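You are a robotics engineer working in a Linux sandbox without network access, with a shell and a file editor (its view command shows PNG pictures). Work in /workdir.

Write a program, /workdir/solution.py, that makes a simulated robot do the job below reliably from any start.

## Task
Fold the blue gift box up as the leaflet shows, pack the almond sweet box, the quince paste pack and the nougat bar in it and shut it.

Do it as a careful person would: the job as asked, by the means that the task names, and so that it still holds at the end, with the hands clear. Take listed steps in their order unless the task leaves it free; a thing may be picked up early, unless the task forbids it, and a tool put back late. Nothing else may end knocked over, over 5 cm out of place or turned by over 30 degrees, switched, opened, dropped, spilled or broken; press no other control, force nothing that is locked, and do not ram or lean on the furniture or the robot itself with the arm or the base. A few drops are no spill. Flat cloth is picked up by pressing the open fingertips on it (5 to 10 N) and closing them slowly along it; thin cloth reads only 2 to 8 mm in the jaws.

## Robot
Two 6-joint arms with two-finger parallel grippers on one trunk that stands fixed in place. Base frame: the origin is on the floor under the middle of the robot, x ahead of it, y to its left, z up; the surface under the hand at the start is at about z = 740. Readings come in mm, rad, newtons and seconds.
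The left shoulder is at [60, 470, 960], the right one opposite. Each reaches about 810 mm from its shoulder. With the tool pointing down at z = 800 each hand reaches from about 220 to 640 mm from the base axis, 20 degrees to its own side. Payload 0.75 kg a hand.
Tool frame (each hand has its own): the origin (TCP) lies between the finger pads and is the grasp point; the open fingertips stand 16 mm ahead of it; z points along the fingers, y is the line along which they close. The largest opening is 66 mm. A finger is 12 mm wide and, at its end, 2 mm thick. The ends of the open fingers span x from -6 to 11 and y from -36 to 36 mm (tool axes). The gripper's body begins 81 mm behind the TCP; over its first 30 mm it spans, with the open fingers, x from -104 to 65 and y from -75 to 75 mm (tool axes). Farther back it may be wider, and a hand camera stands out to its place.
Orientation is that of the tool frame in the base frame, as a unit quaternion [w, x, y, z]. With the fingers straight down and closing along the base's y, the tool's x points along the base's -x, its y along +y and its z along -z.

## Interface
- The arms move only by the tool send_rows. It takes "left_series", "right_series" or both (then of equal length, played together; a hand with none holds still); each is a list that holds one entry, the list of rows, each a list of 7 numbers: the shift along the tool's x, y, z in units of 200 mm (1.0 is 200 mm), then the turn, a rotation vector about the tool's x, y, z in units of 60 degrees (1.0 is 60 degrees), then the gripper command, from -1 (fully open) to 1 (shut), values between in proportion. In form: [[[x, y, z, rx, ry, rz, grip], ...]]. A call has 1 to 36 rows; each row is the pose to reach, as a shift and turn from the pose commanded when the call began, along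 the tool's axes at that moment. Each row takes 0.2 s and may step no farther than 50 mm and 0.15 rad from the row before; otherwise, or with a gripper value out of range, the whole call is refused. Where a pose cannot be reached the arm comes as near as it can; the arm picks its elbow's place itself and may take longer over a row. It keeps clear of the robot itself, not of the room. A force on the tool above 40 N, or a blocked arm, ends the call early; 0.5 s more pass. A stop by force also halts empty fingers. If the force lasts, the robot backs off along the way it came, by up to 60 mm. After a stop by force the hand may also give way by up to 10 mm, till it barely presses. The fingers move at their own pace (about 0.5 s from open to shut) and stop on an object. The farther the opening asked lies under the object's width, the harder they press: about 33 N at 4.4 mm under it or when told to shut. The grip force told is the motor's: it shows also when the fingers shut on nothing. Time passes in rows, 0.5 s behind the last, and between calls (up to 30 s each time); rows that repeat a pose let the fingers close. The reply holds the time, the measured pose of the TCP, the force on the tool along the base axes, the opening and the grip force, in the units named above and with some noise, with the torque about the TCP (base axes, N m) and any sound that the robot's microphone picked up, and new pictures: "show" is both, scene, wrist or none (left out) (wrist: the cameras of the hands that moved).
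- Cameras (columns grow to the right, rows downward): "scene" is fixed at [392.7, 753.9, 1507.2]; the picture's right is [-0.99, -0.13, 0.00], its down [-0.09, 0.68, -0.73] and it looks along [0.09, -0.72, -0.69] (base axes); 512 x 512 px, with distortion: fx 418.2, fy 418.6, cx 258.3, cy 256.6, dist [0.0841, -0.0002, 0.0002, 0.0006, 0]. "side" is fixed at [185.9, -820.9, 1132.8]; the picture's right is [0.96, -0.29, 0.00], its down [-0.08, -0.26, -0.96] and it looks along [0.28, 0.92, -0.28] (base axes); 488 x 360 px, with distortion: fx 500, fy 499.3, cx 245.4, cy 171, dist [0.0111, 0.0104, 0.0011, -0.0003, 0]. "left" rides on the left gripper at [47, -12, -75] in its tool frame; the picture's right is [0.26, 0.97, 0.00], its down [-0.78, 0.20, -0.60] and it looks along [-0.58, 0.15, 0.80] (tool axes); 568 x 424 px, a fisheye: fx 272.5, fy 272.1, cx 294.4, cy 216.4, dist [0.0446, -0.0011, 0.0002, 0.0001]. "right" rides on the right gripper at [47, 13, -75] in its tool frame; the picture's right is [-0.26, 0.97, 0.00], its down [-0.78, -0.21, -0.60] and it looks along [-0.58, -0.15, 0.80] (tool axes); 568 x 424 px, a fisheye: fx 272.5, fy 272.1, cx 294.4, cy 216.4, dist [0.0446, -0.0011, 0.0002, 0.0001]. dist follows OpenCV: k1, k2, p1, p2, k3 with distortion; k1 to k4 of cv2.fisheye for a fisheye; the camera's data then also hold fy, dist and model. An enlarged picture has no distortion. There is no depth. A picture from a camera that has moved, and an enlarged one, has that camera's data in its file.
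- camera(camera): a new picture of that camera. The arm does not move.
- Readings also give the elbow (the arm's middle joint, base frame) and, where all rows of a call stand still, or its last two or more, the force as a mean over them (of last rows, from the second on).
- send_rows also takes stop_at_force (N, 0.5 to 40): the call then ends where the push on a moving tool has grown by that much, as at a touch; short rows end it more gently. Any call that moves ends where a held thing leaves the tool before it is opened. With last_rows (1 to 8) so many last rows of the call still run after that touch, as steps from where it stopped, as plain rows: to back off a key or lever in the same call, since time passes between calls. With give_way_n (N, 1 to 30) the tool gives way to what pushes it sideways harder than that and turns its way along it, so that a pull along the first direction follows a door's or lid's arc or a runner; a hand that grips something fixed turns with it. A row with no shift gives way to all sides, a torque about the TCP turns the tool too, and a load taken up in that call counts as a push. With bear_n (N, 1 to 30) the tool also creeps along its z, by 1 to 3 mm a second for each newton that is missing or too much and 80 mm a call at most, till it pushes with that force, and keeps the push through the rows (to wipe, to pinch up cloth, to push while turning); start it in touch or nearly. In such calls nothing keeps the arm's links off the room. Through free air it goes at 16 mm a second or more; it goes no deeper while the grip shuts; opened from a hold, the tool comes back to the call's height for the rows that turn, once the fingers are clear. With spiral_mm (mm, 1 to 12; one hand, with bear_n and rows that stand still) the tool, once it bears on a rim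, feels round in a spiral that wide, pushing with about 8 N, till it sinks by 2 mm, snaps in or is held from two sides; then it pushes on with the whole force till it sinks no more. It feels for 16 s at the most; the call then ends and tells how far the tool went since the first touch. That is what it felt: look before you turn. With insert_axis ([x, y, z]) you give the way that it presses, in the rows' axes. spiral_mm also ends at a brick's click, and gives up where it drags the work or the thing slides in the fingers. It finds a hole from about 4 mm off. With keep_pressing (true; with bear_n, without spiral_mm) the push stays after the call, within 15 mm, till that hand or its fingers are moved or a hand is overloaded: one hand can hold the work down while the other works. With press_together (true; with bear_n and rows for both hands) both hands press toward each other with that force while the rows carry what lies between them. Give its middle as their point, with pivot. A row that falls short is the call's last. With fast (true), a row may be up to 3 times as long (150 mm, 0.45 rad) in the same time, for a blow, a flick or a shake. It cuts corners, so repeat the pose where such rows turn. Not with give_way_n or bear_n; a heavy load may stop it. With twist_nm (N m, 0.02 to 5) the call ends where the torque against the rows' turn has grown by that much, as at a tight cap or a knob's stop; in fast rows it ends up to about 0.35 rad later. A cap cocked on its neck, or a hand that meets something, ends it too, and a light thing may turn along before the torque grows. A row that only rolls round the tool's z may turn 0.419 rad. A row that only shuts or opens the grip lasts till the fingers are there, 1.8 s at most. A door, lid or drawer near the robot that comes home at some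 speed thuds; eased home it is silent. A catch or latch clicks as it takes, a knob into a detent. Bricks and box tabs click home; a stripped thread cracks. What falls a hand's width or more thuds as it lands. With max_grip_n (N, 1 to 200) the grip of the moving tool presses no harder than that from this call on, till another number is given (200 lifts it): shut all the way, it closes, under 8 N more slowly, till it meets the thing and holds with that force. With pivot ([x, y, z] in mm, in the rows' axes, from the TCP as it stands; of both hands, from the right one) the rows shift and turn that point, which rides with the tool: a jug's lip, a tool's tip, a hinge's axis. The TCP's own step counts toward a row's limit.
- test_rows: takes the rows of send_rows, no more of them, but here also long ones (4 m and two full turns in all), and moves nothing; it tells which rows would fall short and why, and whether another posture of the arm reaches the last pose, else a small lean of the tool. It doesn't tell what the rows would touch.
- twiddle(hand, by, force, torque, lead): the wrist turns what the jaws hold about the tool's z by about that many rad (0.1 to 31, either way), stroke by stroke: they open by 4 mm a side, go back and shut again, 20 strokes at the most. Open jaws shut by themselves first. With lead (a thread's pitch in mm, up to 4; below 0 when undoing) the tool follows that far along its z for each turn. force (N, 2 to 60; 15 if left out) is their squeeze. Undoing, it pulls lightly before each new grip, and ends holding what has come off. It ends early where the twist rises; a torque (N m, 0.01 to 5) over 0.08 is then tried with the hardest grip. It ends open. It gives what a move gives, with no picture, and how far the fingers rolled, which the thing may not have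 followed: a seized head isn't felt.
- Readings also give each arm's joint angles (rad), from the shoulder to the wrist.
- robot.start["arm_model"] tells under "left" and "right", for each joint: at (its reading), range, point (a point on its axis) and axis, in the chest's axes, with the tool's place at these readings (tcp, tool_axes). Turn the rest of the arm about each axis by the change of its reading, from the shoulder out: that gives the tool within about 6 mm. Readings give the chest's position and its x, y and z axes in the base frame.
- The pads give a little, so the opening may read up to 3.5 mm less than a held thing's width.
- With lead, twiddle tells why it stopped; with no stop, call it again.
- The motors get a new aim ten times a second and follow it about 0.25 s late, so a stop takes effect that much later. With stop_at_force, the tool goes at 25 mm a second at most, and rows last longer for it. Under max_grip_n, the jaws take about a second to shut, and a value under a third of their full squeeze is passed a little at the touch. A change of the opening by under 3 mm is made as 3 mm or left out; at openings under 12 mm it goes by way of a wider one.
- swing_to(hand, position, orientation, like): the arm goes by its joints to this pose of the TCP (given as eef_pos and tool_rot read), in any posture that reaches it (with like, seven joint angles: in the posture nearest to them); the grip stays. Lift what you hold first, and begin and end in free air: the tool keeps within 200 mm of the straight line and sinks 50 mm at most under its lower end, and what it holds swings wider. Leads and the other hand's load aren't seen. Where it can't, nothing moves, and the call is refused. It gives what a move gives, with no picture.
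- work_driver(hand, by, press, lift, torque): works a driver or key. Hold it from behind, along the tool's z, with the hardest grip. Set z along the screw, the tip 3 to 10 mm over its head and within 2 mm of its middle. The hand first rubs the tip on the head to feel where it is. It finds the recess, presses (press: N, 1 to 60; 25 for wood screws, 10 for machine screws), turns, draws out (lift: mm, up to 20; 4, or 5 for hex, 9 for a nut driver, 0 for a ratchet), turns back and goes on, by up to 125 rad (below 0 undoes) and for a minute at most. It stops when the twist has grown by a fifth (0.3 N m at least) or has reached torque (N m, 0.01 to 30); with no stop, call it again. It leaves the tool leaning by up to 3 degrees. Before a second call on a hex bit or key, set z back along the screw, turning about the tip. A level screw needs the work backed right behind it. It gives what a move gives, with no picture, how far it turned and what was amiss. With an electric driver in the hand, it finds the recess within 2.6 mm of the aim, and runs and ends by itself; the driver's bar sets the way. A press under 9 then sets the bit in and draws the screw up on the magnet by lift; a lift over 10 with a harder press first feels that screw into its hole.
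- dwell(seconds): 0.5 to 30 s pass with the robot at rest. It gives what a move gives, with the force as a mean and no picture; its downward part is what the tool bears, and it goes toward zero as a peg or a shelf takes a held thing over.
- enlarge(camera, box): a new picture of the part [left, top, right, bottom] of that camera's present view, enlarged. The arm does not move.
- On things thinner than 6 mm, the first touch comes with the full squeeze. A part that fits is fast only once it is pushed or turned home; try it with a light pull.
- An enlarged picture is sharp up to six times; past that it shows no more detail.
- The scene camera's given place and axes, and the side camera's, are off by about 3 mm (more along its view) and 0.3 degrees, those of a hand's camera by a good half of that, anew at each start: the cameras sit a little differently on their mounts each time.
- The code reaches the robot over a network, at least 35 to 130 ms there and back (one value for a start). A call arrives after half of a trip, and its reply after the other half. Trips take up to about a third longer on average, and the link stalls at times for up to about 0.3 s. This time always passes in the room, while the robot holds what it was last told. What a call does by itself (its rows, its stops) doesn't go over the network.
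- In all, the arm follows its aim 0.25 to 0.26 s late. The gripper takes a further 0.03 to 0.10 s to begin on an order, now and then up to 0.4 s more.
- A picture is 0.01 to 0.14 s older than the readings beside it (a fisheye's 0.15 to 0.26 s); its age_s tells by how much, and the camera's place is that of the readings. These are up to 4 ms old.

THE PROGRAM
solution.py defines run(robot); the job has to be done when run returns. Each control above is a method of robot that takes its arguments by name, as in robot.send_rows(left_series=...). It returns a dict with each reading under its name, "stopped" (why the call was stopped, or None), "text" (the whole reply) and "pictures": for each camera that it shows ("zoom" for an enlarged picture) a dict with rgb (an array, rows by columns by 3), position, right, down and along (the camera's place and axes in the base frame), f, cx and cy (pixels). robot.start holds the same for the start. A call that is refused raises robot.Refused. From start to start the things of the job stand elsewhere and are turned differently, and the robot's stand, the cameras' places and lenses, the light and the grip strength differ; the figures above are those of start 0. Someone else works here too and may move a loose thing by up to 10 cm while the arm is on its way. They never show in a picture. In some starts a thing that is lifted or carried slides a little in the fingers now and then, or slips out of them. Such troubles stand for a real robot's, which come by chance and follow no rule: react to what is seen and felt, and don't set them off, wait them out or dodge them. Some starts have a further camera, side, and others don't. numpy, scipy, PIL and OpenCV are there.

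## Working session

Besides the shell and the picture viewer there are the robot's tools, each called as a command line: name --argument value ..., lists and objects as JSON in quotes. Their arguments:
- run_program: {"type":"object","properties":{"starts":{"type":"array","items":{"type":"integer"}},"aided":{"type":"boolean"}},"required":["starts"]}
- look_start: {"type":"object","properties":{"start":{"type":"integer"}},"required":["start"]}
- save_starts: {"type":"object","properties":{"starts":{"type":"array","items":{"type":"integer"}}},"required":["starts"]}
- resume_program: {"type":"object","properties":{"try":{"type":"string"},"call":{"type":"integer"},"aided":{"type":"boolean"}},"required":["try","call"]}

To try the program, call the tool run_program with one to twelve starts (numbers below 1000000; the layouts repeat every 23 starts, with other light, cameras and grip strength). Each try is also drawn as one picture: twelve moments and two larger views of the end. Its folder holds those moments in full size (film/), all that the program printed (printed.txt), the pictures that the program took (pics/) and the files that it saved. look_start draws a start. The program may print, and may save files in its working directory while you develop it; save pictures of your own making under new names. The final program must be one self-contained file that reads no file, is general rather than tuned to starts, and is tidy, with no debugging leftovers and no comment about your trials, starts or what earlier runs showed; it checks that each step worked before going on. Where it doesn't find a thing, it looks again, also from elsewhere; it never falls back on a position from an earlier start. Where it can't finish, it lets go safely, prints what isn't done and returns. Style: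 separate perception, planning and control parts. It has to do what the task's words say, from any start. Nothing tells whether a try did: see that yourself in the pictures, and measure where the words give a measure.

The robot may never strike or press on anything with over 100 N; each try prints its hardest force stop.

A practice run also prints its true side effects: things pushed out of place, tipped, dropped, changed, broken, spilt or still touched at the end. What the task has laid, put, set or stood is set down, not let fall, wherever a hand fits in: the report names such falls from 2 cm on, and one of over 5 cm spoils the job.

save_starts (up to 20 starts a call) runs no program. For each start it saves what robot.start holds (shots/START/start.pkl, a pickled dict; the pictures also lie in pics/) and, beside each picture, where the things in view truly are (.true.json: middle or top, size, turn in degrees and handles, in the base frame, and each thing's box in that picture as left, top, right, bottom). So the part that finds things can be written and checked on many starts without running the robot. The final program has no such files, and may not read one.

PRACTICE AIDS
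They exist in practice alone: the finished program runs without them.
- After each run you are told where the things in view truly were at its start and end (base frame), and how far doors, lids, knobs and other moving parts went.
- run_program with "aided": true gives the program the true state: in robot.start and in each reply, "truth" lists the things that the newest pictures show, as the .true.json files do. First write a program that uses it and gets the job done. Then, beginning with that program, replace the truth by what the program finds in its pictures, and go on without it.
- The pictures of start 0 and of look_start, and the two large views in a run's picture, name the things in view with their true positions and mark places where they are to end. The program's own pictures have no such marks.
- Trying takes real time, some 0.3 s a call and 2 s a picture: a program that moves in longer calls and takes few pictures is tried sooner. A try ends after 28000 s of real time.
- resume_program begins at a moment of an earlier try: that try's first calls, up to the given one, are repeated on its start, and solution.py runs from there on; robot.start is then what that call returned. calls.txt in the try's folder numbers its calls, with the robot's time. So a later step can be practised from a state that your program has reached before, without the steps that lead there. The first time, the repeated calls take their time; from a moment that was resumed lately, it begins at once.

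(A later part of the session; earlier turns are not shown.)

```bash
cd /workdir && cat src/plan.py src/job.py
```

```text
# ---------------------------------------------------------------- planning
# Hand poses are worked out in the box frame for the left hand, and mirrored for the right.
MIRROR = np.diag([1.0, -1.0, 1.0, 1.0])


def for_hand(hand, pose):
    return pose if hand == "left" else MIRROR @ pose @ MIRROR


def tool_at(tip, z, y, across=0.0):
    """The pose with the fingers' ends at tip, or the point that far along the tool's y from them."""
    axes = aim(z, y)
    return frame(axes, np.asarray(tip, float) - axes @ [0, across, TIP])


def touching(spot, z, y):
    """The pose of shut fingers whose lowest corner is at spot."""
    axes = aim(z, y)
    corner = [TIP_MIDDLE - 6 * np.clip(5 * axes[2, 0], -1, 1), -1.5 * np.clip(5 * axes[2, 1], -1, 1), TIP]
    return frame(axes, np.asarray(spot, float) - axes @ corner)


def leaning(out, back=0.0):
    """The way the fingers point when the hand leans outwards, and towards the lid."""
    return unit([-np.tan(np.radians(back)), -np.tan(np.radians(out)), -1])


def rolled(out, back, roll):
    """Tool axes for a leaning hand; roll 0 closes across the box, its camera on the near side."""
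    return aim(leaning(out, back), [-sd(roll), cd(roll), 0])


def viewing(axes, target, distance):
    """The pose with these tool axes from which the camera sees target clear of the fingers."""
    return frame(axes, np.asarray(target, float) - axes @ (distance * unit([-0.36, 0.1, 0.93]) + [47, -12, -75]))


def parked(hand):
    return for_hand(hand, frame(rolled(0, 0, 0), [300, 400, 1040]))


# (lean outwards, lean away from the robot, roll, distance) of the views that calibrate a hand.
SURVEY = {"left": [(0, 0, 0, 300), (35, 0, 0, 210), (30, 20, -50, 220), (0, -25, -90, 210),
                   (0, -20, 20, 220), (40, 0, 90, 230), (10, -10, 110, 200)],
          "right": [(30, 0, 0, 260), (45, 0, 10, 210), (40, 10, -50, 230), (15, -20, -90, 210),
                    (30, -25, 20, 220), (45, 0, 90, 230), (30, -15, 95, 210)]}


def crease(name, angles, along):
    """A frame on a panel's crease: x the way the unfolded panel lies, z its parent's inner side."""
    parent, point, axis, _ = PANELS[name]
    return fold(angles)[parent] @ frame(np.column_stack([np.cross(EZ, axis), -axis, EZ]), point + along * np.abs(axis))


def lifting(radius, angle, lean, gap=FULL_GAP, flip=1, sideways=0.0):
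    """In a crease frame: the outer finger's end under the panel, which stands at that angle."""
    tip = radius * np.array([cd(angle), 0, sd(angle)]) + CARD / 2 * np.array([sd(angle), 0, -cd(angle)])
    z = -np.array([sd(lean), np.tan(np.radians(sideways)), cd(lean)])
    pose = tool_at(tip, z, flip * np.array([cd(lean), 0, -sd(lean)]), flip * gap / 2)
    return pose @ frame(pos=[6 * np.clip(5 * pose[2, 0], -1, 1) - TIP_MIDDLE, 0, 0])


def raised(pose, by):
    return frame(pos=by * EZ) @ pose


def drawn_back(pose, by):
    return pose @ frame(pos=-by * EZ)


def pressing(spot, lean, towards, roll):
    """Shut fingers on spot, the hand leaning towards one azimuth and its camera at another."""
    z = -np.array([sd(lean) * cd(towards), sd(lean) * sd(towards), cd(lean)])
    return touching(spot, z, np.cross(z, [cd(roll), sd(roll), 0]))


def gripping(name, angles, spot, along, flip=1):
    """The jaws on both faces of a panel: their ends at spot of the blank, pointing along it."""
    pose = tool_at([*spot, CARD / 2], [*along, 0], flip * EZ) @ frame(pos=[-TIP_MIDDLE, 0, 0])
    return fold(angles)[name] @ pose


def sweep(*keys, step=7):
    """Values from the first tuple through the others, none changing by more than step."""
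    keys = np.array(keys, float).reshape(len(keys), -1)
    parts = [np.linspace(a, b, int(np.abs(b - a).max() / step) + 2)[1:] for a, b in zip(keys, keys[1:])]
    return np.squeeze(np.vstack(parts), axis=1) if keys.shape[1] == 1 else np.vstack(parts)


# Balls (x, y, z, radius in the tool frame) that cover a hand with its jaws at any opening.
HAND_BALLS = np.array([(2, y, 6, 14) for y in (-30, -10, 10, 30)] + [(0, y, -40, 34) for y in (-34, 0, 34)]
                      + [(0, y, -84, 28) for y in (-58, -20, 20, 58)] + [(46, 0, -84, 28), (-98, 0, -112, 40)]
                      + [(0, 0, z, 40) for z in (-130, -170, -210)], float)


def box_points(box, angles):
    """Points along the edges of all panels."""
    folded = fold(angles)
    return np.vstack([apply(box @ folded[name], [[*p, 0] for p, _ in edge_points(outline, 16)])
                      for name, (_, _, _, outline) in PANELS.items()])


def headroom(pose, obstacles, margin=18):
    """The least height of the TCP, over that place and with those axes, at which the hand is clear."""
    balls, radii = apply(pose, HAND_BALLS[:, :3]), HAND_BALLS[:, 3:] + margin
    spare = radii ** 2 - ((balls[:, None, :2] - obstacles[:, :2]) ** 2).sum(2)
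    tops = np.where(spare > 0, obstacles[:, 2] + np.sqrt(np.abs(spare)), TABLE_Z + radii)
    return pose[2, 3] + (tops - balls[:, 2:]).max()


def arched(way, obstacles):
    """The way, raised where it has to be, so that it rises once and comes down once."""
    need = np.array([max(pose[2, 3], headroom(pose, obstacles)) for pose in way])
    need = np.maximum(need, np.maximum(np.r_[need[1:], 0], np.r_[0, need[:-1]]) - 15)
    heights = np.minimum(np.maximum.accumulate(need), np.maximum.accumulate(need[::-1])[::-1])
    return [raised(pose, height - pose[2, 3]) for pose, height in zip(way, heights)]


def astride(x, z, lean, gap):
    """In a side wall's crease frame: open jaws with the outer finger's end at (x, z)."""
    pose = tool_at([x, 0, z], [-sd(lean), 0, -cd(lean)], [-cd(lean), 0, sd(lean)], -gap / 2)
    return pose @ frame(pos=[-TIP_MIDDLE, 0, 0])


# For each ear, keys of: its angle, the place of the touch (out from the crease, height on the wall),
# the hand's lean (outwards, towards the front), its roll and its opening. A high touch would tip
# the wall inwards until the ear jams on the card below.
EAR_PUSH = {"back": [(-60, 64, 5, 53, -4, 0, 66), (-40, 46, 5, 53, -4, 0, 66), (0, 46, 5, 48, -8, 0, 66),
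                     (30, 44, 9, 41, -2, 0, 46), (60, 40, 17, 42, 5, 0, 30), (85, 39, 21, 42, 15, 0, 20),
                     (105, 38, 20, 38, 26, 20, 0), (150, 39, 18, 30, 25, 90, 0)],
            "front": [(-60, 64, 5, 45, 10, 0, 40), (-40, 46, 5, 45, 10, 0, 40), (0, 46, 5, 45, 10, 0, 40),
                      (30, 44, 8, 42, 5, 0, 34), (60, 41, 16, 42, 2, 0, 28), (85, 40, 19, 42, 0, 0, 22),
                      (105, 40, 18, 45, -5, 0, 0), (150, 40, 18, 48, -12, 0, 0)]}


def behind_ear(wall, wall_angle, angle):
    """The pose and opening with one fingertip low on the outer face of a left ear at that angle."""
    name, end, keys = f"left {wall} ear", 1 if wall == "back" else -1, np.array(EAR_PUSH[wall])
    radius, height, out, forward, roll, gap = (np.interp(angle, keys[:, 0], column) for column in keys.T[1:])
    ear, z = fold({wall: wall_angle, name: angle})[name], leaning(out, -forward)
    axes = aim(z, np.cross(z, EY)) @ rot_of(np.radians(roll) * EZ)
    towards = ear[:3, 2] @ axes - np.interp(angle, [20, 70], [1, 0]) * axes[2]
    corner = [TIP_MIDDLE + np.clip(18 * towards[0], -6, 6), end * np.sign(axes[0, 1]) * gap / 2, TIP]
    return frame(axes, apply(ear, [end * (56.5 + height), 85 + radius, 0]) - axes @ corner), gap


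def butting(x, z, lean):
    """In a side wall's crease frame: shut fingers with the middle of their flat ends at (x, z),
    the ends lying across the crease."""
    return tool_at([x, 0, z], [-sd(lean), 0, -cd(lean)], -EY) @ frame(pos=[-TIP_MIDDLE, 0, 0])


# ---------------------------------------------------------------- the job
HOLD_FORCE = 20.0
SETTING_TIME = 10.0  # for which a crease is held overbent, so that it keeps more of the bend


class Job:
    def __init__(self, robot):
        self.robot, self.readings = robot, dict(robot.start)
        self.arms = {hand: Arm(robot, self.readings, hand) for hand in HANDS}
        self.left, self.right = self.arms["left"], self.arms["right"]
        self.left.other, self.right.other = self.right, self.left
        self.box = on_table(350, 150, 0)
        self.angles = {}
        self.others = np.array([(x, y, TABLE_Z + 35) for x in range(280, 640, 30) for y in range(-400, 30, 30)])

    # ---- moves
    def fly(self, arm, goal, then=(), **options):
        """Takes a free hand to a pose, over the box."""
        way = arched(arm.route(goal), np.vstack([box_points(self.box, self.angles), self.others]))
        arm.move([*way, goal, *then], **options)

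    def park(self, arm):
        self.fly(arm, parked(arm.name), gap=FULL_GAP)

    def hold(self, arm, pose):
        """Presses the card to the table with shut fingers, so that it cannot slide."""
        pose = self.box @ pose
        self.fly(arm, drawn_back(pose, 110), then=[raised(pose, 6)], gap=0)
        arm.move([pose, pose], push=[-2 * EZ, -HOLD_FORCE * EZ], step=3)

    def let_go(self, arm, by=90):
        arm.move([arm.goal, raised(arm.goal, 12), drawn_back(raised(arm.goal, 12), by)])

    def drag(self, arm, spot, roll, places, force=15):
        """Slides the flat blank through the given places with the open fingertips."""
        hold = tool_at([*spot, CARD], -EZ, [-sd(roll), cd(roll), 0]) @ frame(pos=[-TIP_MIDDLE, 0, 0])
        self.fly(arm, raised(self.box @ hold, 8), gap=60)
        arm.move([self.box @ hold] * 2, push=[-2 * EZ, -force * EZ], step=3)
        way = [place @ hold for place in spaced(self.box, places, 20, 0.12)]
        steps = np.diff([pose[:3, 3] for pose in [arm.goal] + way], axis=0)
        arm.move(way, push=[force * (0.55 * unit(step) - EZ) for step in steps], step=20)
        self.box = places[-1]
        self.let_go(arm)

    def pry(self, arm, name, along, length, flip=1, upto=53):
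        """Lifts a flat panel's edge: one fingertip stands on the crease, the other presses on the
        cut edge, and the hand tilts."""
        at = self.box @ crease(name, {}, along)
        wide = min(FULL_GAP, length + 5)
        foot = np.array([length + 4.5 - wide, 0, CARD / 2])

        def pose(angle, gap):
            stand = tool_at(foot, -EZ, flip * EX, -flip * gap / 2) @ frame(pos=[-TIP_MIDDLE, 0, 0])
            return at @ turn(-EY, angle, foot) @ stand

        self.fly(arm, raised(pose(-2.3, wide), 8), gap=wide)
        arm.settle()
        arm.move([pose(-2.3, wide)] * 2, push=[-3 * EZ, -16 * EZ], step=3)
        e = inv(at) @ arm.pose
        note("   tips", apply(e, [0, -flip * wide / 2, TIP]), apply(e, [0, flip * wide / 2, TIP]))
        arm.move(pose(-2.3, wide - 4.5), gap=0, push=-16 * EZ, stay=6, max_grip_n=9)
        gap = arm.gap
        arm.move([pose(a, gap) for a in sweep(-2.3, 15, step=4)], push=-18 * EZ)
        arm.move([pose(a, gap) for a in sweep(15, upto, step=6)], push=-20 * EZ)
        arm.move([pose(a, gap) for a in sweep(upto, 22, step=6)], push=-14 * EZ)
        arm.move([pose(22, FULL_GAP)] * 2, gap=FULL_GAP, push=[-8 * EZ, -3 * EZ], max_grip_n=200)
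        self.let_go(arm)
        self.angles[name] = 16

    def push_panel(self, arm, at, keys, force, **how):
        """Pushes a panel round its crease, through keys of (radius, angle, lean, gap)."""
        way = sweep(*keys)
        arm.move([at @ lifting(*key, **how) for key in way], step=9, gap=way[:, 3],
                 push=[at[:3, :3] @ turn(-EY, a)[:3, :3] @ [0, 0, force] for a in way[:, 1]])

    def carry(self, arm, to):
        """Slides the box to another place by its front wall."""
        hold = gripping("front", self.angles, (-97, 35), (1, 0))
        self.fly(arm, raised(self.box @ hold, 50), then=[self.box @ hold], gap=40)
        arm.jaws(0)
        arm.move([place @ hold for place in spaced(self.box, [to], 25, 0.1)], stay=1)
        self.box = to
        self.release(arm)

    def release(self, arm, by=70):
        arm.jaws(30)
        arm.move(drawn_back(arm.goal, by))

    def wait(self, seconds):
        self.readings.update(self.robot.dwell(seconds=seconds))

    # ---- steps
    def survey(self):
        """Finds the blank, and calibrates both hands on it."""
        views = []
        self.park(self.right)
        for arm in (self.left, self.right):
            for out, back, roll, distance in SURVEY[arm.name]:
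                y = np.clip(self.box[1, 3] + 20, 140, 220) if arm is self.left else -np.clip(self.box[1, 3] - 80, 20, 110)
                spot = [380, y, TABLE_Z]
                self.fly(arm, for_hand(arm.name, viewing(rolled(out, back, roll), spot, distance)))
                picture = arm.look()
                seen, weight, share = fit_blank(picture, spot_blank(picture)[0])
                if share > 0.6:
                    views.append((picture, seen, weight, 0))
                    if len(views) == 1:
                        found = picture.pose @ seen
                        self.box = on_table(*found[:2, 3], yaw_of(found))
            self.park(arm)
        self.box, worst = calibrate(self.arms, views)
        note("views", len(views), np.array(worst), self.box[:2, 3], yaw_of(self.box))

    def lid_grip(self, back, slope, depth=90):
        return self.box @ gripping("lid", {"back": back, "lid": slope - back}, (120 + depth, 0), (-1, 0), -1)

    def take_lid(self):
        arm, gap = self.left, 56

        def under(back, slope, tuck, depth):
            angles = {"back": back, "lid": slope - back, "tuck": tuck}
            return self.box @ gripping("tuck", angles, (286.4 - depth, 0), (-1, 0), -1) @ frame(pos=[0, 1.5 - gap / 2, 0])

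        at = self.box @ crease("tuck", {}, 0)
        self.fly(arm, raised(at @ lifting(66, 4, 50, gap), 10), then=[at @ lifting(66, 4, 50, gap)], gap=gap)
        arm.settle()
        arm.move(at @ lifting(42, 5, 50, gap), step=5)
        arm.move(under(12, 25, 15, 22), step=8)
        arm.move([under(12, 25, 15, 76), under(12, 25, 0, 76)], step=8)
        arm.move([self.lid_grip(12, 25) @ frame(pos=[0, 1.5 - g / 2, 0]) for g in (42, 28, 14, 3)],
                 gap=[42, 28, 14, 0], stay=3)

    def swing_lid(self, *keys):
        """Leads the gripped lid through keys of (back wall's angle, lid's slope, pull along the lid,
        push across the wall, push downwards)."""
        way, out = sweep(*keys), self.box[:3, 0]
        self.left.move([self.lid_grip(b, s) for b, s in way[:, :2]], step=10,
                       push=[pull * (cd(s) * out + sd(s) * EZ) + push * (cd(b) * EZ - sd(b) * out) - down * EZ
                             for b, s, pull, push, down in way])

    def raise_back(self):
        arm = self.left
        self.hold(self.right, pressing([10, 25, CARD], 28, 145, 0))
        self.take_lid()
        self.swing_lid((12, 25, 0, 0, 0), (35, 35, 3, 1.5, 0), (55, 35, 3, 2, 0), (60, 22, 2, 2, 0), (88, 42, 0, 2.5, 5),
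                       (102, 56, 0, 1.5, 8))
        self.angles.update(back=102, lid=-46)
        self.let_go(self.right)
        self.park(self.right)
        self.swing_lid((102, 56, 0, 1.5, 8), (112, 68, 0, 0.5, 8), (135, 90, 0, 0, 6))
        self.swing_lid((135, 90, 0, 0, 6), (150, 103, 0, 0, 18))
        self.wait(1.5 * SETTING_TIME)
        self.swing_lid((150, 103, 0, 0, 4), (125, 97, 0, 0, 1), (88, 62, 0, 0, 1))
        arm.jaws(30)
        arm.move(self.lid_grip(88, 62, 185), step=20)
        self.angles.update({"back": 88, "lid": -28, "left back ear": -40, "right back ear": -40})

    def raise_front(self):
        arm, at = self.right, self.box @ crease("front", {}, 30)
        self.hold(self.left, pressing([38, 0, CARD], 25, 0, 90))
        self.fly(arm, raised(at @ lifting(70, 4, 38, flip=-1), 10), then=[at @ lifting(70, 4, 38, flip=-1)], gap=FULL_GAP)
        arm.settle()
        self.push_panel(arm, at, [(70, 4, 38, 66), (51, 5, 38, 66)], 0, flip=-1)
        self.push_panel(arm, at, [(51, 5, 38, 66), (48, 45, 42, 66), (48, 100, 42, 40), (48, 136, 45, 26)], 2, flip=-1)
        self.push_panel(arm, at, [(48, 136, 45, 26), (48, 152, 45, 26)], 9, flip=-1)
        self.wait(1.5 * SETTING_TIME)
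        self.push_panel(arm, at, [(48, 148, 45, 26), (50, 75, 42, 40), (90, 70, 42, 40)], 0, flip=-1)
        self.angles.update({"front": 90, "left front ear": -40, "right front ear": -40})
        self.park(arm)
        self.let_go(self.left)

    def fold_ear(self, side, wall, to=148):
        arm = self.left

        def pose(angle):
            return self.box @ for_hand(side, behind_ear(wall, min(self.angles[wall], 88), angle)[0])

        def through(*angles, step=9):
            way = sweep(*angles, step=step + 1)
            arm.move([pose(a) for a in way], gap=[behind_ear(wall, 90, a)[1] for a in way], step=step)

        start = self.angles.get(f"{side} {wall} ear", 0) - 19
        self.fly(arm, drawn_back(pose(start), 70), then=[pose(start)], gap=behind_ear(wall, 90, start)[1])
        through(start, 10)
        through(10, 45)
        through(45, 90)
        through(90, to)
        self.wait(SETTING_TIME)
        arm.move([pose(a) for a in sweep(to, 105, step=15)] + [frame(pos=SIDE[side] * 20 * self.box[:3, 1]) @ pose(105)], step=15)
        self.let_go(arm, 60)
        self.angles[f"{side} {wall} ear"] = 86

    def lift_flap(self, side):
        arm, at = self.left, crease("left outer", {}, -5)

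        def pose(outer, rim, inner, depth, lean, gap):
            folded = fold({"left outer": outer, "left rim": rim, "left inner": inner})["left inner"]
            x, _, z = apply(inv(at) @ folded, [0, 220 - depth, 0])
            return self.box @ for_hand(side, at @ astride(x, z, lean, gap))

        start = [self.box @ for_hand(side, at @ astride(x, z, 45, 66)) for x, z in ((142, 15), (138, 4), (113, 4))]
        self.fly(arm, start[0], then=start[1:2], gap=FULL_GAP)
        arm.settle()
        arm.move(start[2], step=6)
        for way in sweep((0, 0, 15, 20, 45, 66), (30, 8, 28, 20, 45, 66)), sweep((30, 8, 28, 20, 45, 66), (60, 15, 35, 22, 40, 66), (90, 22, 42, 24, 30, 50)):
            arm.move([pose(*key) for key in way], gap=way[:, 5], step=12)
        way = sweep((90, 22, 42, 24, 30, 50), (35, 5, 25, 22, 45, 66), (25, 0, 10, -15, 45, 66), step=12)
        arm.move([pose(*key) for key in way], gap=way[:, 5], step=20)
        self.angles.update({f"{side} outer": 38, f"{side} rim": 5, f"{side} inner": 25})

    def at_side(self, side, pose):
        """A pose given in a side wall's crease frame."""
        return self.box @ for_hand(side, crease("left outer", {}, -5) @ pose)

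    def crease_rim(self, side):
        """Pushes the flap upright by the corner between rim and inner wall, and presses the rim down.

        Without this, the inner wall's crease takes nearly the whole turn and the tabs stay too high.
        """
        arm = self.left

        def pose(*key):
            return self.at_side(side, butting(*key))

        self.fly(arm, pose(100, 42, 60), then=[pose(75, 38, 60)], gap=0)
        arm.move([pose(*key) for key in sweep((75, 38, 60), (48, 46, 60), (30, 60, 58), (10, 68.5, 56))], step=10)
        arm.settle()
        keys = [(1.2, 70.8, 50), (-0.5, 70.8, 42), (-2.3, 70.2, 32), (-4, 68.2, 18), (-4.5, 65, 0)]
        arm.move([pose(*key) for key in keys], push=[f * pose(*key)[:3, 2] for key, f in zip(keys, (4, 10, 15, 17, 17))],
                 step=3)
        self.wait(SETTING_TIME / 2)
        arm.move([arm.goal, pose(0, 75, 0), pose(25, 85, 10), pose(70, 90, 30)], step=15)
        self.angles.update({f"{side} outer": 52, f"{side} rim": 46, f"{side} inner": 23})

    def roll_flap(self, side):
        """One finger stands the outer wall up, the other turns the inner wall down into the box."""
        arm = self.left
        way = sweep((100, 25, 65, 66), (58, 37, 65, 66), (16, 43, 65, 66), (4, 50, 40, 58), (2.5, 55, 15, 52),
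                    (2.5, 52, 0, 48), (2.5, 35, 0, 40), (2.5, 22, 0, 28), (2.5, 18, 0, 16), step=6)
        self.fly(arm, self.at_side(side, astride(100, 25, 65, 66)), gap=FULL_GAP)
        arm.move([self.at_side(side, astride(*key)) for key in way], gap=way[:, 3], step=10)
        arm.move(self.at_side(side, astride(2, 18, 0, 10)), gap=0, stay=5)
        arm.move([self.at_side(side, astride(10, z, 0, 26)) for z in (20, 20, 20, 78)], gap=26)
        self.angles.update({f"{side} outer": 90, f"{side} rim": 80, f"{side} inner": 100})

    def press_rim(self, side):
        """Presses the tabs home."""
        arm = self.left
        over, on = (self.box @ for_hand(side, touching([-5, 83.5, z], -EZ, -EY)) for z in (76, 66.5))
        self.fly(arm, over, gap=0)
        arm.settle(1)
        arm.move([raised(on, 2), on], push=[-3 * EZ, -18 * EZ], step=2, stay=2)
        arm.move([on, raised(over, 6)])
        self.angles.update({f"{side} rim": 90, f"{side} inner": 90})

    def take_wall(self, arm, side, flip=1):
        """Grips a finished side wall from above."""
        hold = for_hand(side, tool_at([-5, 85, 30], -EZ, -flip * EY) @ frame(pos=[-TIP_MIDDLE, 0, 0]))
        self.fly(arm, raised(self.box @ hold, 50), then=[self.box @ hold], gap=30)
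        arm.settle()
        arm.jaws(0, rows=4)
        return hold

    def slide(self, arm, hold, places):
        """Leads the gripped box over the table."""
        arm.move([place @ hold for place in spaced(self.box, places, 25, 0.1)], stay=1, carrying=True)
        self.box = places[-1]
```

```bash
cd /workdir && cat src/see.py src/dev.py x/e28.py
```

```text
# ---------------------------------------------------------------- perception: the flat blank
def blueness(rgb):
    return rgb[..., 2].astype(np.float32) - rgb[..., 0]


def finger_corners(gap, side):
    """Corners of one finger in the tool frame."""
    return np.array([(sx * x + (2.6 if z > 0 else 0), side * (gap / 2 + y), z) for sx in (1, -1)
                     for x, thick, z in ((6, 2, 16), (23, 24, -35), (27, 25, -48), (27, 25, -72))
                     for y in (0, thick)], float)


def fill_hull(mask, picture, corners, value=1):
    """Paints the outline of a convex body."""
    steps = np.linspace(0, 1, 6)[:, None, None, None]
    pts = (corners[:, None] * steps + corners[None] * (1 - steps)).reshape(-1, 3)
    px = np.clip(picture.project(pts), -2000, 2000)
    cv2.fillConvexPoly(mask, cv2.convexHull(px.round().astype(np.int32)), value)


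def finger_mask(picture):
    """1 where the camera's own fingers may be."""
    mask = np.zeros(picture.rgb.shape[:2], np.uint8)
    for side in (1, -1):
        fill_hull(mask, picture, apply(picture.tool, finger_corners(picture.gap, side)))
    return cv2.dilate(mask, np.ones((21, 21), np.uint8)).astype(np.float32)


def draw_blank(pose, scale, size):
    """The blank from above, in a square picture that has x along its columns."""
    image = np.zeros((size, size), np.uint8)
    for _, _, _, outline in PANELS.values():
        pts = (outline @ pose[:2, :2].T + pose[:2, 3]) / scale + size // 2
        cv2.fillPoly(image, [(16 * pts).round().astype(np.int32)], 1, shift=4)
    return image


def edge_points(outline, step):
    """Points along a polygon, with its outward normals there."""
    after = np.roll(outline, -1, axis=0)
    sign = np.sign(np.sum(outline[:, 0] * after[:, 1] - outline[:, 1] * after[:, 0]))
    for a, b in zip(outline, after):
        length = np.linalg.norm(b - a)
        n = max(1, int(length / step))
        for s in (np.arange(n) + 0.5) / n if length > 5 else ():
            yield a + s * (b - a), sign * np.array([b[1] - a[1], a[0] - b[0]]) / length


def blank_edges():
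    """Points on the cut edges of the flat blank's upper face, and the normals there."""
    image = draw_blank(np.eye(4), 0.5, 1200)
    points, normals = [], []
    for _, _, _, outline in PANELS.values():
        for p, n in edge_points(outline, 4):
            x, y = (2 * (p + np.outer((1, 2, 3.5), n)) + 600).round().astype(int).T
            on_tab = abs(p[1]) > 219 and 16 < abs(p[0]) < 43
            if not on_tab and not image[y, x].any():
                points.append([*p, CARD])
                normals.append([*n, 0])
    for su in (1, -1):
        for sv in (1, -1):
            for u in np.linspace(20, 39.4, 6):
                points += [[su * u, sv * 79.7, CARD], [su * u, sv * 84.3, CARD]]
                normals += [[0, sv, 0], [0, -sv, 0]]
    return np.array(points), np.array(normals, float)


BLANK_POINTS, BLANK_NORMALS = blank_edges()


def spot_blank(picture):
    """Roughly where the flat blank lies, and how much of it shows there (0 to 1)."""
    scale, half, corner = 5.0, 62, np.array([-150.0, -550.0])
    x, y = np.meshgrid(corner[0] + scale * np.arange(230), corner[1] + scale * np.arange(290))
    px = picture.project(np.stack([x, y, np.full_like(x, TABLE_Z)], -1))
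    seen = picture.holds(px) & (picture.sample(finger_mask(picture), px) < 0.5)
    blue = picture.sample(blueness(picture.rgb), px)
    evidence = (np.clip((blue - 10) / 25, -1, 1) * seen).astype(np.float32)
    best = (-1, None)
    for yaw in range(-180, 180, 3):
        shape = draw_blank(on_table(0, 0, yaw), scale, 2 * half + 1)
        template = 2.0 * shape - cv2.dilate(shape, np.ones((9, 9), np.uint8))
        _, score, _, at = cv2.minMaxLoc(cv2.matchTemplate(evidence, template.astype(np.float32), cv2.TM_CCORR))
        if score / np.abs(template).sum() > best[0]:
            best = (score / np.abs(template).sum(), on_table(*(corner + scale * (np.array(at) + half)), yaw))
    return best[1], best[0]


def twist(x):
    """A small motion: three shifts (mm) and three turns (hundredths of a radian)."""
    return frame(rot_of(x[3:] / 100), x[:3])


def blue_borders(picture, blue, hidden, px, normals, reach):
    """How far along each normal the nearest end of blue lies, and whether there is one."""
    t = np.arange(-reach - 3, reach + 3.01, 0.5)
    lines = px[:, None] + t[:, None] * normals[:, None]
    value = np.clip(picture.sample(blue, lines), 0, None)
    hid = picture.sample(hidden, lines) > 0.01
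    over = value[:, 6:] - value[:, :-6] / 2
    ends = (value[:, :-12] > 25) & (over[:, :-6] >= 0) & (over[:, 1:-5] < 0) & ~hid[:, 12:] & ~hid[:, :-12]
    i, k = np.arange(len(px)), np.argmin(np.where(ends, np.abs(t[6:-6]), np.inf), axis=1)
    part = over[i, k] / np.maximum(over[i, k] - over[i, k + 1], 1e-6)
    return t[6:-6][k] + 0.5 * np.clip(part, 0, 1), ends[i, k] & picture.holds(px, 6)


def fit_blank(picture, guess):
    """The blank's pose as the camera sees it, that pose's weight, and the share of edges that fit."""
    blue, hidden, seen = blueness(picture.rgb), finger_mask(picture), inv(picture.pose) @ guess
    for reach in (30, 24, 18, 12, 8, 5, 3, 3, 2):
        px = picture.pixels(apply(seen, BLANK_POINTS))
        along = picture.pixels(apply(seen, BLANK_POINTS + 0.5 * np.cross(EZ, BLANK_NORMALS))) - px
        normals = along[:, ::-1] * [-1, 1] / np.linalg.norm(along, axis=1)[:, None]
        away, found = blue_borders(picture, blue, hidden, px, normals, reach)
        if found.sum() < 40:
            return seen, np.zeros((6, 6)), 0.0
        points, target, n = BLANK_POINTS[found], (px + away[:, None] * normals)[found], normals[found]

        def misfit(x):
            return ((picture.pixels(apply(twist(x) @ seen, points)) - target) * n).sum(1)

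        for _ in range(4):
            r = misfit(np.zeros(6))
            jac = np.stack([(misfit(0.01 * e) - r) / 0.01 for e in np.eye(6)], 1)
            w = (1 + (r / max(0.5, reach / 4)) ** 2) ** -2
            weight = jac.T @ (jac * w[:, None])
            seen = twist(-np.linalg.solve(weight + 0.05 * reach * np.eye(6), jac.T @ (w * r))) @ seen
    showing = picture.holds(px, 6) & (picture.sample(hidden, px[None])[0] < 0.01)
    return seen, weight, (np.abs(r) < 1).sum() / max(showing.sum(), 120)


def finger_tips(hand):
    """The corners of the open fingers that stand out in that hand's picture (tool frame)."""
    return np.array([[8.1, 33 * SIDE[hand], 15.3], [8.9, -33 * SIDE[hand], 13.7]])


def find_tips(pictures):
    """The pixels of finger_tips in pictures taken by one open hand."""
    image = np.median([p.rgb.max(-1) for p in pictures], axis=0).astype(np.uint8)
    first, r, out = pictures[0], 24, []
    for tip in finger_tips(first.hand):
        x, y = first.project(apply(first.tool, tip)).round().astype(int)
        patch = cv2.resize(image[y - r:y + r + 1, x - r:x + r + 1], None, fx=4, fy=4, interpolation=cv2.INTER_CUBIC)
        dark = cv2.threshold(patch, 0, 1, cv2.THRESH_BINARY_INV + cv2.THRESH_OTSU)[1]
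        _, labels, stats, _ = cv2.connectedComponentsWithStats(
            cv2.morphologyEx(dark, cv2.MORPH_OPEN, np.ones((5, 5), np.uint8)))
        rows, cols = np.nonzero(labels == 1 + np.argmax(stats[1:, 4]))
        ahead = -0.6 * np.sign(tip[1]) * cols - rows
        end = ahead > ahead.max() - 3
        out.append(np.array([cols[end].mean(), rows[end].mean()]) / 4 - 0.375 + [x - r, y - r])
    return np.array(out)


def calibrate(arms, views):
    """Fits the arms' joint offsets and camera mounts to views of the blank.

    A view is (picture, the blank as seen, weight, the number of the blank's place).
    Returns the blank's last place and the worst disagreement among the views (mm).
    """
    spread = np.r_[np.radians([1, 0.5, 0.5, 2.5, 2.5, 3]), 1.2, 1.2, 1.2, 0.3, 0.3, 0.3]
    places = {view[3]: view[0].pose @ view[1] for view in views}
    order = sorted(places)
    roots = [np.linalg.cholesky(np.linalg.inv(4 * np.linalg.inv(view[2]) + 0.02 * np.eye(6))).T for view in views]
    taken = {hand: [view[0] for view in views if view[0].hand == hand] for hand in HANDS}
    tips = {hand: find_tips(pictures) for hand, pictures in taken.items() if pictures}

    def errors(x):
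        own = dict(zip(HANDS, x[:24].reshape(2, 12) * spread))
        for picture, seen, _, place in views:
            p = own[picture.hand]
            camera = arms[picture.hand].camera_pose(picture.q, picture.given, p[:6], twist(p[6:]))
            e = inv(camera) @ on_table(*x[24:].reshape(-1, 3)[order.index(place)]) @ inv(seen)
            yield np.r_[e[:3, 3], 100 * vec_of(e[:3, :3])]

    def misfit(x):
        out = [x[:24]] + [root @ e for root, e in zip(roots, errors(x))]
        for hand, p in zip(HANDS, x[:24].reshape(2, 12) * spread):
            if hand in tips:
                px = taken[hand][0].pixels(apply(inv(arms[hand].camera @ twist(p[6:])), finger_tips(hand)))
                out.append((px - tips[hand]).ravel() / 0.6)
        return np.concatenate(out)

    start = np.concatenate([np.zeros(24)] + [[*places[k][:2, 3], yaw_of(places[k])] for k in order])
    x = least_squares(misfit, start, loss="cauchy", f_scale=3.0, max_nfev=20).x
    for hand, p in zip(HANDS, x[:24].reshape(2, 12) * spread):
        arms[hand].recalibrate(p[:6], twist(p[6:]))
    return on_table(*x[-3:]), [np.linalg.norm(root @ e) for root, e in zip(roots, errors(x))]


# ================================================================ DEV
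import pickle, base64, time, traceback
np.set_printoptions(precision=1, suppress=True, linewidth=200)
def note(*a): print(*[round(float(x),1) if isinstance(x,(float,np.floating)) else x for x in a])
class Proxy:
    def __init__(s, r, n=0): s.r=r; s.n=n; s.start=r.start; s.Refused=r.Refused; s.last=r.start; s.trace=False; s.job=None
    def __getattr__(s, k):
        f=getattr(s.r,k)
        def g(**kw):
            s.n+=1; out=f(**kw)
            if 'truth' in out: s.last=out
            for l in out['text'].split('\n'):
                if any(w in l.lower() for w in('sound','click','heard','thud','short','buckl')): print('   !',s.n,l[:150])
            if out.get('stopped'): print('   stop',s.n,out['stopped'][11:75])
            return out
        return g
def short(n): return ''.join(w[0] for w in n.split()).upper() if ' ' in n else n
TN={'front wall':'front','back wall':'back','wall top':'rim','outer wall':'outer','inner wall':'inner','lid wing':'wing','tuck flap':'tuck'}
def truth_angles(j):
    o={}
    for t in j.robot.last.get('truth',[]):
        if 'now' in t:
            n=t['name'].replace('blue gift box ','')
            for a,b in TN.items(): n=n.replace(a,b)
            o[n]=t['now']
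    return o
def truth_box(j):
    T={t['name']:t for t in j.robot.last.get('truth',[])}; t=T.get('blue gift box')
    if t is None: return None,0
    ax=[(np.degrees(np.arctan2(T[k]['axis'][1],T[k]['axis'][0]))+d) for k,d in(('blue gift box front wall',-90),('blue gift box back wall',90),('blue gift box left outer wall',0)) if k in T]
    y=t['yaw']+90; y=y+np.mean([wrap(a-y) for a in ax]) if ax else y
    return on_table(t['centre'][0],t['centre'][1],y),t['tilt']
def sync(j):
    B,_=truth_box(j); j.box=j.G@B; j.angles.update({k:v for k,v in truth_angles(j).items() if k in PANELS})
SEEN={}
def say(j,arm,tag='',across=0):
    B,tilt=truth_box(j); A=truth_angles(j); d=inv(j.box)@getattr(j,'G',np.eye(4))@B if B is not None else np.eye(4)
    print(f'#{j.robot.n}',tag,arm.name[0],apply(inv(j.box)@arm.pose,[0,across*arm.side*arm.gap/2,TIP]),'F',(j.box[:3,:3].T@arm.force).round(0).astype(int),'g%.0f'%arm.gap,
          'dB',np.r_[d[:2,3],yaw_of(d)].round(0).astype(int),'t%.0f'%tilt if tilt else '',' '.join(f'{short(k)}={v:.0f}' for k,v in sorted(A.items()) if abs(v-SEEN.get(k,0))>1.5))
    SEEN.update({k:v for k,v in A.items() if abs(v-SEEN.get(k,0))>1.5})
def save(j,name):
    st={k:v for k,v in j.__dict__.items() if k not in('robot','readings','arms','left','right')}
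    arms={h:{k:v for k,v in a.__dict__.items() if k not in('robot','readings','chain','other')} for h,a in j.arms.items()}
    start={k:j.robot.start[k] for k in('arm_model','chest position')}; start['pictures']={h:{**j.robot.start['pictures'][h],'rgb':np.zeros((424,568,0))} for h in HANDS}
    pickle.dump((j.robot.n,st,arms,start,{k:v for k,v in j.readings.items() if k not in('pictures','truth','text')}),open(f'state_{name}.pkl','wb'))
    print(f'== saved {name} at call {j.robot.n} t={j.readings["time_s"]}')
def shot(j,cam='side',c=(0,0,50),r=170):
    d=j.cams.get(cam) or j.cams['scene']; cam=cam if cam in j.cams else 'scene'; p=Picture(d); x,y=p.project(apply(j.box,c)); k=p.focal[0]*r/np.linalg.norm(apply(j.box,c)-p.pose[:3,3]); w,h=p.size
    j.robot.enlarge(camera=cam,box=[int(max(0,x-k)),int(max(0,y-k*h/w)),int(min(w,x+k)),int(min(h,y+k*h/w))])
_move=Arm.move; TRACE=set()
def move(self,goals,*a,**k):
    r=_move(self,goals,*a,**k)
    import inspect
    f=inspect.stack(0)[1]
    if f.function in TRACE: say(JOB,self,f'{f.function}:{f.lineno-f.frame.f_code.co_firstlineno}')
    return r
Arm.move=move
def trace(*n): TRACE.clear(); TRACE.update(n)
def dataset(j,name,views=((0,0,0),(35,0,0),(5,10,-75)),d=360,fixed=True):
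    P=[]
    for v in views:
        j.fly(j.left,viewing(rolled(*v),apply(j.box,[15,0,30]),d),gap=66); P.append(j.left.look())
    if fixed: P.append(Picture(j.robot.camera(camera='scene')['pictures']['scene']))
    sync(j); pickle.dump(dict(pics=[p.__dict__ for p in P],box=j.box,angles=dict(j.angles),known=truth_angles(j)),open(f'data_{name}.pkl','wb')); say(j,j.left,'DATA '+name)
def begin(robot):
    if STATE is None:
        j=Job(Proxy(robot)); j.cams={k:{**v,'rgb':np.zeros(v['rgb'].shape[:2]+(0,))} for k,v in robot.start['pictures'].items() if k in('scene','side')}; return j
    n,st,arms,start,rd=pickle.loads(base64.b64decode(STATE)); p=Proxy(robot,n); p.start={**rd,**robot.start,**start}
    j=Job(p); j.__dict__.update(st)
    for h in arms: j.arms[h].__dict__.update(arms[h])
    return j
def run(robot):
    global JOB
    j=JOB=begin(robot)
    try: experiment(j)
    except Exception: print(traceback.format_exc()[-900:])
def experiment(j):
    L,R=j.left,j.right
    L.move(j.at_side('right',astride(10,78,0,26)),gap=26); j.angles.update({'right outer':90,'right rim':80,'right inner':100})
    j.press_rim('right'); say(j,L,'clicked')
    j.let_go(R); j.park(R)
    h=j.take_wall(L,'right'); print(np.degrees(L.q))
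    j.slide(L,h,[on_table(368,225,220),on_table(368,215,280),on_table(350,115,345)]); print(np.degrees(L.q)); say(j,L,'turned')
    j.release(L); j.park(L); sync(j); save(j,'turned')
    j.take_wall(R,'right'); print(np.degrees(R.q)); R.move(R.goal,push=-8*EZ); say(j,R,'held'); sync(j)
    j.fold_ear('left','back'); say(j,L,'ear'); j.fold_ear('left','front'); say(j,L,'ears'); sync(j); save(j,'ears2')
    j.lift_flap('left'); say(j,L,'lifted'); sync(j)
    j.crease_rim('left'); say(j,L,'creased')
    j.roll_flap('left'); say(j,L,'rolled'); 
    j.press_rim('left'); say(j,L,'clicked'); shot(j,'scene')
    R.move(R.goal); j.release(R); j.park(R); sync(j); save(j,'tray')
```

```bash
cd /workdir && cat tools/dry.py; echo ------; cat tools/srch.py; echo ------; cat tools/lib.py; ls tools x runs
```

```text
"""kinematic dry run of solution.py (dev only): reach, limits, table/platform/hand clearance"""
import pickle,sys,os,base64,inspect
exec(open('/workdir/tools/srch.py').read())
from scipy.spatial import cKDTree
ns={'__name__':'sol'}; exec(compile(open('/workdir/solution.py').read(),'solution.py','exec'),ns)
class Mock:
    class Refused(Exception): pass
    def __init__(s):
        s.start=dict(ST); s.t=0; s.n=0
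        if ns.get('STATE'):
            _,st,arms,start,rd=pickle.loads(base64.b64decode(ns['STATE'])); s.start.update(rd); s.start.update({k:v for k,v in start.items() if k!='pictures'}); s.off={h:arms[h]['offset'] for h in HANDS}
        else: s.off={h:np.zeros(6) for h in HANDS}
        s.ch={h:Chain(s.start['arm_model'][h],np.array(s.start['chest position'])) for h in HANDS}
        s.q={h:np.array(s.start[h+'_joint angles'])[[0,1,3,4,5,6]] for h in HANDS}; s.cmd={h:s.ch[h].pose(s.q[h]) for h in HANDS}; s.gap={h:66 for h in HANDS}
        s.start.pop('truth',None); s.key=None; s.board=float(os.environ.get('BOARD',10))
    def out(s):
        o={'time_s':s.t,'stopped':None,'text':'','pictures':ST['pictures']}
        for h in HANDS:
            P=s.ch[h].pose(s.q[h]); o[h+'_eef_pos']=P[:3,3]; o[h+'_tool_rot']=np.roll(Rotation.from_matrix(P[:3,:3]).as_quat(),1)
            o[h+'_joint angles']=np.insert(s.q[h],2,0); o[h+'_finger_gap']=s.gap[h]; o[h+'_wrist_force']=[0,0,0]; o[h+'_grasp_force']=0
        return o
    def body(s,h):
        P,pts,_=s.ch[h].links(s.q[h]+s.off[h]); G={k:apply(P,v[::3]) for k,v in parts(s.gap[h],h).items()}
        G['fore']=np.array([pts[2]*a+pts[4]*(1-a) for a in np.linspace(0,1,15)]); return G
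    def send_rows(s,**kw):
        s.n+=1; bad={}
        def flag(k,v):
            bad[k]=min(bad.get(k,1e9),v)
        for h in HANDS:
            if h+'_series' not in kw: continue
            rows=kw[h+'_series'][0]; assert len(rows)<=36; base=s.cmd[h]; o=s.body('left' if h=='right' else 'right'); tr={k:cKDTree(v) for k,v in o.items()}
            for r in rows:
                P=base@frame(rot_of(np.array(r[3:6])*np.pi/3),np.array(r[:3])*200); q=s.ch[h].solve(P,s.q[h]); s.gap[h]=(1-r[6])*33
                if not s.ch[h].reaches(P,q): flag(h+' UNREACH q%s'%np.degrees(q).round(-1).astype(int),0)
                if np.abs(q-s.q[h]).max()>.45: flag(h+' jump J5=%d'%np.degrees(q[4]).round(-1),-np.degrees(np.abs(q-s.q[h]).max()))
                s.q[h]=q; s.cmd[h]=P; s.t+=.2
                for k,X in s.body(h).items():
                    rr=32 if k=='fore' else 0
                    if k[:2] not in('f+','f-') and X[:,2].min()-rr<752: flag(f'{h} {k}/table',X[:,2].min()-rr-740)
                    d=np.hypot(np.maximum(X[:,0]-PLAT[0],0),np.maximum(X[:,2]-PLAT[1],0)).min()-rr
                    if d<25: flag(f'{h} {k}/plat',d)
                    j=ns['JOB']
                    if k[:2] not in('f+','f-'):
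                        key=str(j.angles)
                        if s.key!=key: s.key,s.tree=key,cloud([j.angles]) if any(abs(a)>3 for a in j.angles.values()) else None
                        if s.tree is not None:
                            d,i=s.tree.query(apply(inv(j.box),X)); i=i[d.argmin()]; d=d.min()-rr
                            if d<10: flag(f'{h} {k}/{CLOUDN[i]}',d)
                    d=np.hypot(np.maximum(X[:,1]-s.board,0),np.maximum(X[:,2]-772,0)).min()
                    if d<8: flag(f'{h} {k}/board',d)
                    for k2,t in tr.items():
                        d=t.query(X)[0].min()-rr-(32 if k2=='fore' else 0)
                        if d<25: flag(f'{h} {k}/other {k2}',d)
        s.t+=.5
        if bad: print('   DRY',[f.function+':%d'%(f.lineno-f.frame.f_code.co_firstlineno) for f in inspect.stack(0) if f.function not in('send_rows','send','move','g','run','<module>','shift','travel')][:2],' | '.join(f'{k} {v:.0f}' for k,v in list(bad.items())[:5]))
        return s.out()
    def __getattr__(s,k): return lambda **kw: s.out()
os.makedirs('/tmp/dry',exist_ok=True); os.chdir('/tmp/dry')
ns['STIFFNESS']=ns['STIFFNESS']*(1 if '-k' in sys.argv else 1e6)
ns['sync']=lambda j,**k:None
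if '-v' not in sys.argv: ns['say']=lambda j,arm,tag='',*a,**k:print(tag,end='; ')
m=Mock(); ns['run'](m); print('\ntime',m.t)
------
exec(open('/workdir/tools/lib.py').read())
from scipy.spatial import cKDTree
import itertools
def _fill(o,d=5):
    g=np.stack(np.meshgrid(np.arange(o[:,0].min(),o[:,0].max()+1,d),np.arange(o[:,1].min(),o[:,1].max()+1,d)),-1).reshape(-1,2)
    e=np.array([p for p,_ in edge_points(o,4)]+list(o)); P=np.vstack([g[poly_d(o,g)==0],e]); return np.c_[P,np.full(len(P),1.5)]
FILL={n:_fill(p[3]) for n,p in PANELS.items()}
def cloud(states,skip=()):
    out=[]; global CLOUDN; CLOUDN=[]
    for a in states:
        F=fold(a); N=[n for n in PANELS if np.abs(F[n]-np.eye(4)).max()>1e-6 and n not in skip]
        out+=[apply(F[n],FILL[n]) for n in N]; CLOUDN+=sum([[short(n)]*len(FILL[n]) for n in N],[])
    return cKDTree(np.vstack(out))
_PC={}
def body(hand,gap):
    if (hand,gap) not in _PC:
        p=parts(gap,hand); p={k:v[::2] for k,v in p.items()}; _PC[hand,gap]=(np.vstack(list(p.values())),np.concatenate([[k]*len(v) for k,v in p.items()]))
    return _PC[hand,gap]
def hands_tree(L): return cKDTree(np.vstack([apply(P,body(h,g)[0]) for h,P,g in L]))
def score(hand,P,gap,B,tree=None,others=None,tipfree=0,reach=590):
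    """returns dict of clearances"""
    W=B@P; q=CH[hand].posture(W)
    if not CH[hand].reaches(W,q): return None
    pts=CH[hand].links(q)[1]; X0,names=body(hand,gap); X=apply(P,X0); o={}
    if np.linalg.norm(pts[4]-pts[1])>reach: return None
    fore=np.array([pts[2]*s+pts[4]*(1-s) for s in np.linspace(0,1,10)])
    nf=X0[:,2]<-60; o['table']=X[nf,2].min()
    Xw=apply(B,X); f=lambda Y:np.hypot(np.maximum(Y[:,0]-PLAT[0],0),np.maximum(Y[:,2]-PLAT[1],0)).min()
    o['plat']=min(f(Xw),f(fore)-32)-15
    m=X0[:,2]<16-tipfree+1e-6
    if tree is not None:
        d=tree.query(X[m])[0]-1.5; o['box:'+names[m][d.argmin()]]=d.min()
    if others is not None: o['other']=others.query(X)[0].min()-15
    o['jl']=np.degrees(min((q-CH[hand].range[:,0]).min(),(CH[hand].range[:,1]-q).min()))*2
    o['j5']=np.degrees(abs(q[4]))*2-20
    return o
def best(cands,n=6):
    R=[(min(o.values()),k,o) for k,o in cands if o]; R.sort(key=lambda r:-r[0])
    for s,k,o in R[:n]: print(round(s),k,{a:int(b) for a,b in o.items()})
def lean_pose(spot,lean,az,roll):
    """lean from vertical toward azimuth az (box frame); tool x toward azimuth roll"""
    z=-np.array([sd(lean)*cd(az),sd(lean)*sd(az),cd(lean)]); x=np.array([cd(roll),sd(roll),0])
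    return touching(spot,z,np.cross(z,x))
------
"""exec the parts into one namespace + clearance model (dev only)"""
import os,pickle
for _f in ('geo','see','arm','plan'):
    if os.path.exists(f'/workdir/src/{_f}.py'): exec(compile(open(f'/workdir/src/{_f}.py').read(),_f,'exec'))
np.set_printoptions(precision=1,suppress=True,linewidth=200)
ST=pickle.load(open('/workdir/shots/0/start.pkl','rb'))
CH={h:Chain(ST['arm_model'][h],np.array([0,0,960.])) for h in HANDS}
def _box(x,y,z,d=6):
    g=[np.linspace(a,b,max(2,int((b-a)/d)+1)) for a,b in(x,y,z)]; P=np.stack(np.meshgrid(*g),-1).reshape(-1,3)
    return P[((P==P.min(0))|(P==P.max(0))).any(1)]
def _finger():
    P=[]
    for z in np.arange(16,-73,-3.):
        w=np.interp(z,[-72,-48,16],[27,27,6]); t=np.interp(z,[-72,-35,16],[25,24,1.8])
        c=np.interp(z,[-48,16],[0,2.6])
        for x in np.linspace(-w,w,max(3,int(w/2))): P+=[(x+c,0,z),(x+c,t,z)]
        for y in np.linspace(0,t,max(2,int(t/4))): P+=[(w+c,y,z),(c-w,y,z)]
    return np.array(P)
_F=_finger(); _a=np.linspace(0,6.28,20)
_W=np.array([(36*np.cos(a),36*np.sin(a),z) for a in _a for z in np.arange(-96,-240,-10)])
def parts(gap,hand):
    s=SIDE[hand]; cy=(-25,0) if s>0 else (0,25)
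    return {'f+':_F+[0,gap/2,0],'f-':_F*[1,-1,1]-[0,gap/2,0],'rail':_box((-22,22),(-76,76),(-96,-72)),'cam':_box((35,58),cy,(-95,-72)),'hous':_box((-125,-70),(-22,22),(-135,-90)),'wrist':_W}
def poly_d(o,P):
    a=o; b=np.roll(o,-1,0); d=b-a; t=np.clip(((P[:,None]-a)*d).sum(-1)/np.maximum((d*d).sum(-1),1e-9),0,1)
    dist=np.linalg.norm(P[:,None]-a-t[...,None]*d,axis=-1).min(1)
    c=((a[:,1]>P[:,None,1])!=(b[:,1]>P[:,None,1]))&(P[:,None,0]<a[:,0]+(P[:,None,1]-a[:,1])*d[:,0]/np.where(d[:,1]==0,1e-9,d[:,1]))
    return np.where(c.sum(1)%2==1,0,dist)
def short(n): return ''.join(w[0] for w in n.split()).upper() if ' ' in n else n
def clear(hand,P,gap,angles,B,other=None,lim=12):
    """P in box frame. other=(hand,P,gap)"""
    out=[]; F=fold(angles); W=B@P; q=CH[hand].posture(W); ok=CH[hand].reaches(W,q); pts=CH[hand].links(q)[1]
    G={k:apply(P,v) for k,v in parts(gap,hand).items()}
    G['fore']=apply(inv(B),np.array([pts[2]*s+pts[4]*(1-s) for s in np.linspace(0,1,15)]))
    for k,X in G.items():
        r=32 if k=='fore' else 0
        if X[:,2].min()-r<lim: out.append('%s/table %.0f'%(k,X[:,2].min()-r))
        Xw=apply(B,X); d=np.linalg.norm(np.stack([np.maximum(Xw[:,0]-PLAT[0],0),np.maximum(Xw[:,2]-PLAT[1],0)]),axis=0).min()-r
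        if d<25: out.append('%s/plat %.0f'%(k,d))
        for n,(_,_,_,o) in PANELS.items():
            L=apply(inv(F[n]),X); near=(np.abs(L[:,2]-1.5)<lim+2+r)&(L[:,:2]>o.min(0)-lim-r).all(1)&(L[:,:2]<o.max(0)+lim+r).all(1)
            if near.any():
                L=L[near]; d=np.hypot(poly_d(o,L[:,:2]),L[:,2]-1.5).min()-1.5-r
                if d<lim and (np.abs(F[n]-np.eye(4)).max()>1e-6): out.append('%s/%s %.0f'%(k,short(n),d))
    if other:
        from scipy.spatial import cKDTree
        for k2,v in parts(other[2],other[0]).items():
            t=cKDTree(apply(other[1],v))
            for k,X in G.items():
                d=t.query(X)[0].min()-(32 if k=='fore' else 0)
                if d<30: out.append('%s/O%s %.0f'%(k,k2,d))
    return ('' if ok else 'UNREACH ')+'q%s r%.0f '%(np.degrees(q).round().astype(int),np.linalg.norm(pts[4]-pts[1]))+' '.join(out)
PLAT=(150,890)
runs:
003_start0
004_start0
005_start0
006_start0
007_start0
008_start0
009_start0
010_start0
011_start0
012_start0
013_start0
014_start0
014_start18
015_start0
015_start18
016_start0
016_start7
017_start0
018_start0
019_start0
020_start0
021_start0
022_start0
023_start0
024_start0
025_start0
026_start0
027_start0
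028_start0
029_start0
030_start0
031_start0
032_start0
033_start0
034_start0
035_start0
036_start0
037_start0
038_start0
039_start0
040_start0
041_start0
042_start0
043_start0
044_start0
045_start0
046_start0
047_start0
048_start0
049_start0
050_start0

tools:
calib0.py
calib1.py
cam.py
dry.py
lay2.py
layouts.py
lib.py
mont.py
replay_cal.py
srch.py

x:
e1.py
e10.py
e11.py
e12.py
e13.py
e14.py
e15.py
e16.py
e17.py
e18.py
e19.py
e2.py
e20.py
e21.py
e22.py
e23.py
e24.py
e25.py
e26.py
e27.py
e28.py
e3.py
e4.py
e5.py
e6.py
e7.py
e8.py
e9.py
lib1.py
```

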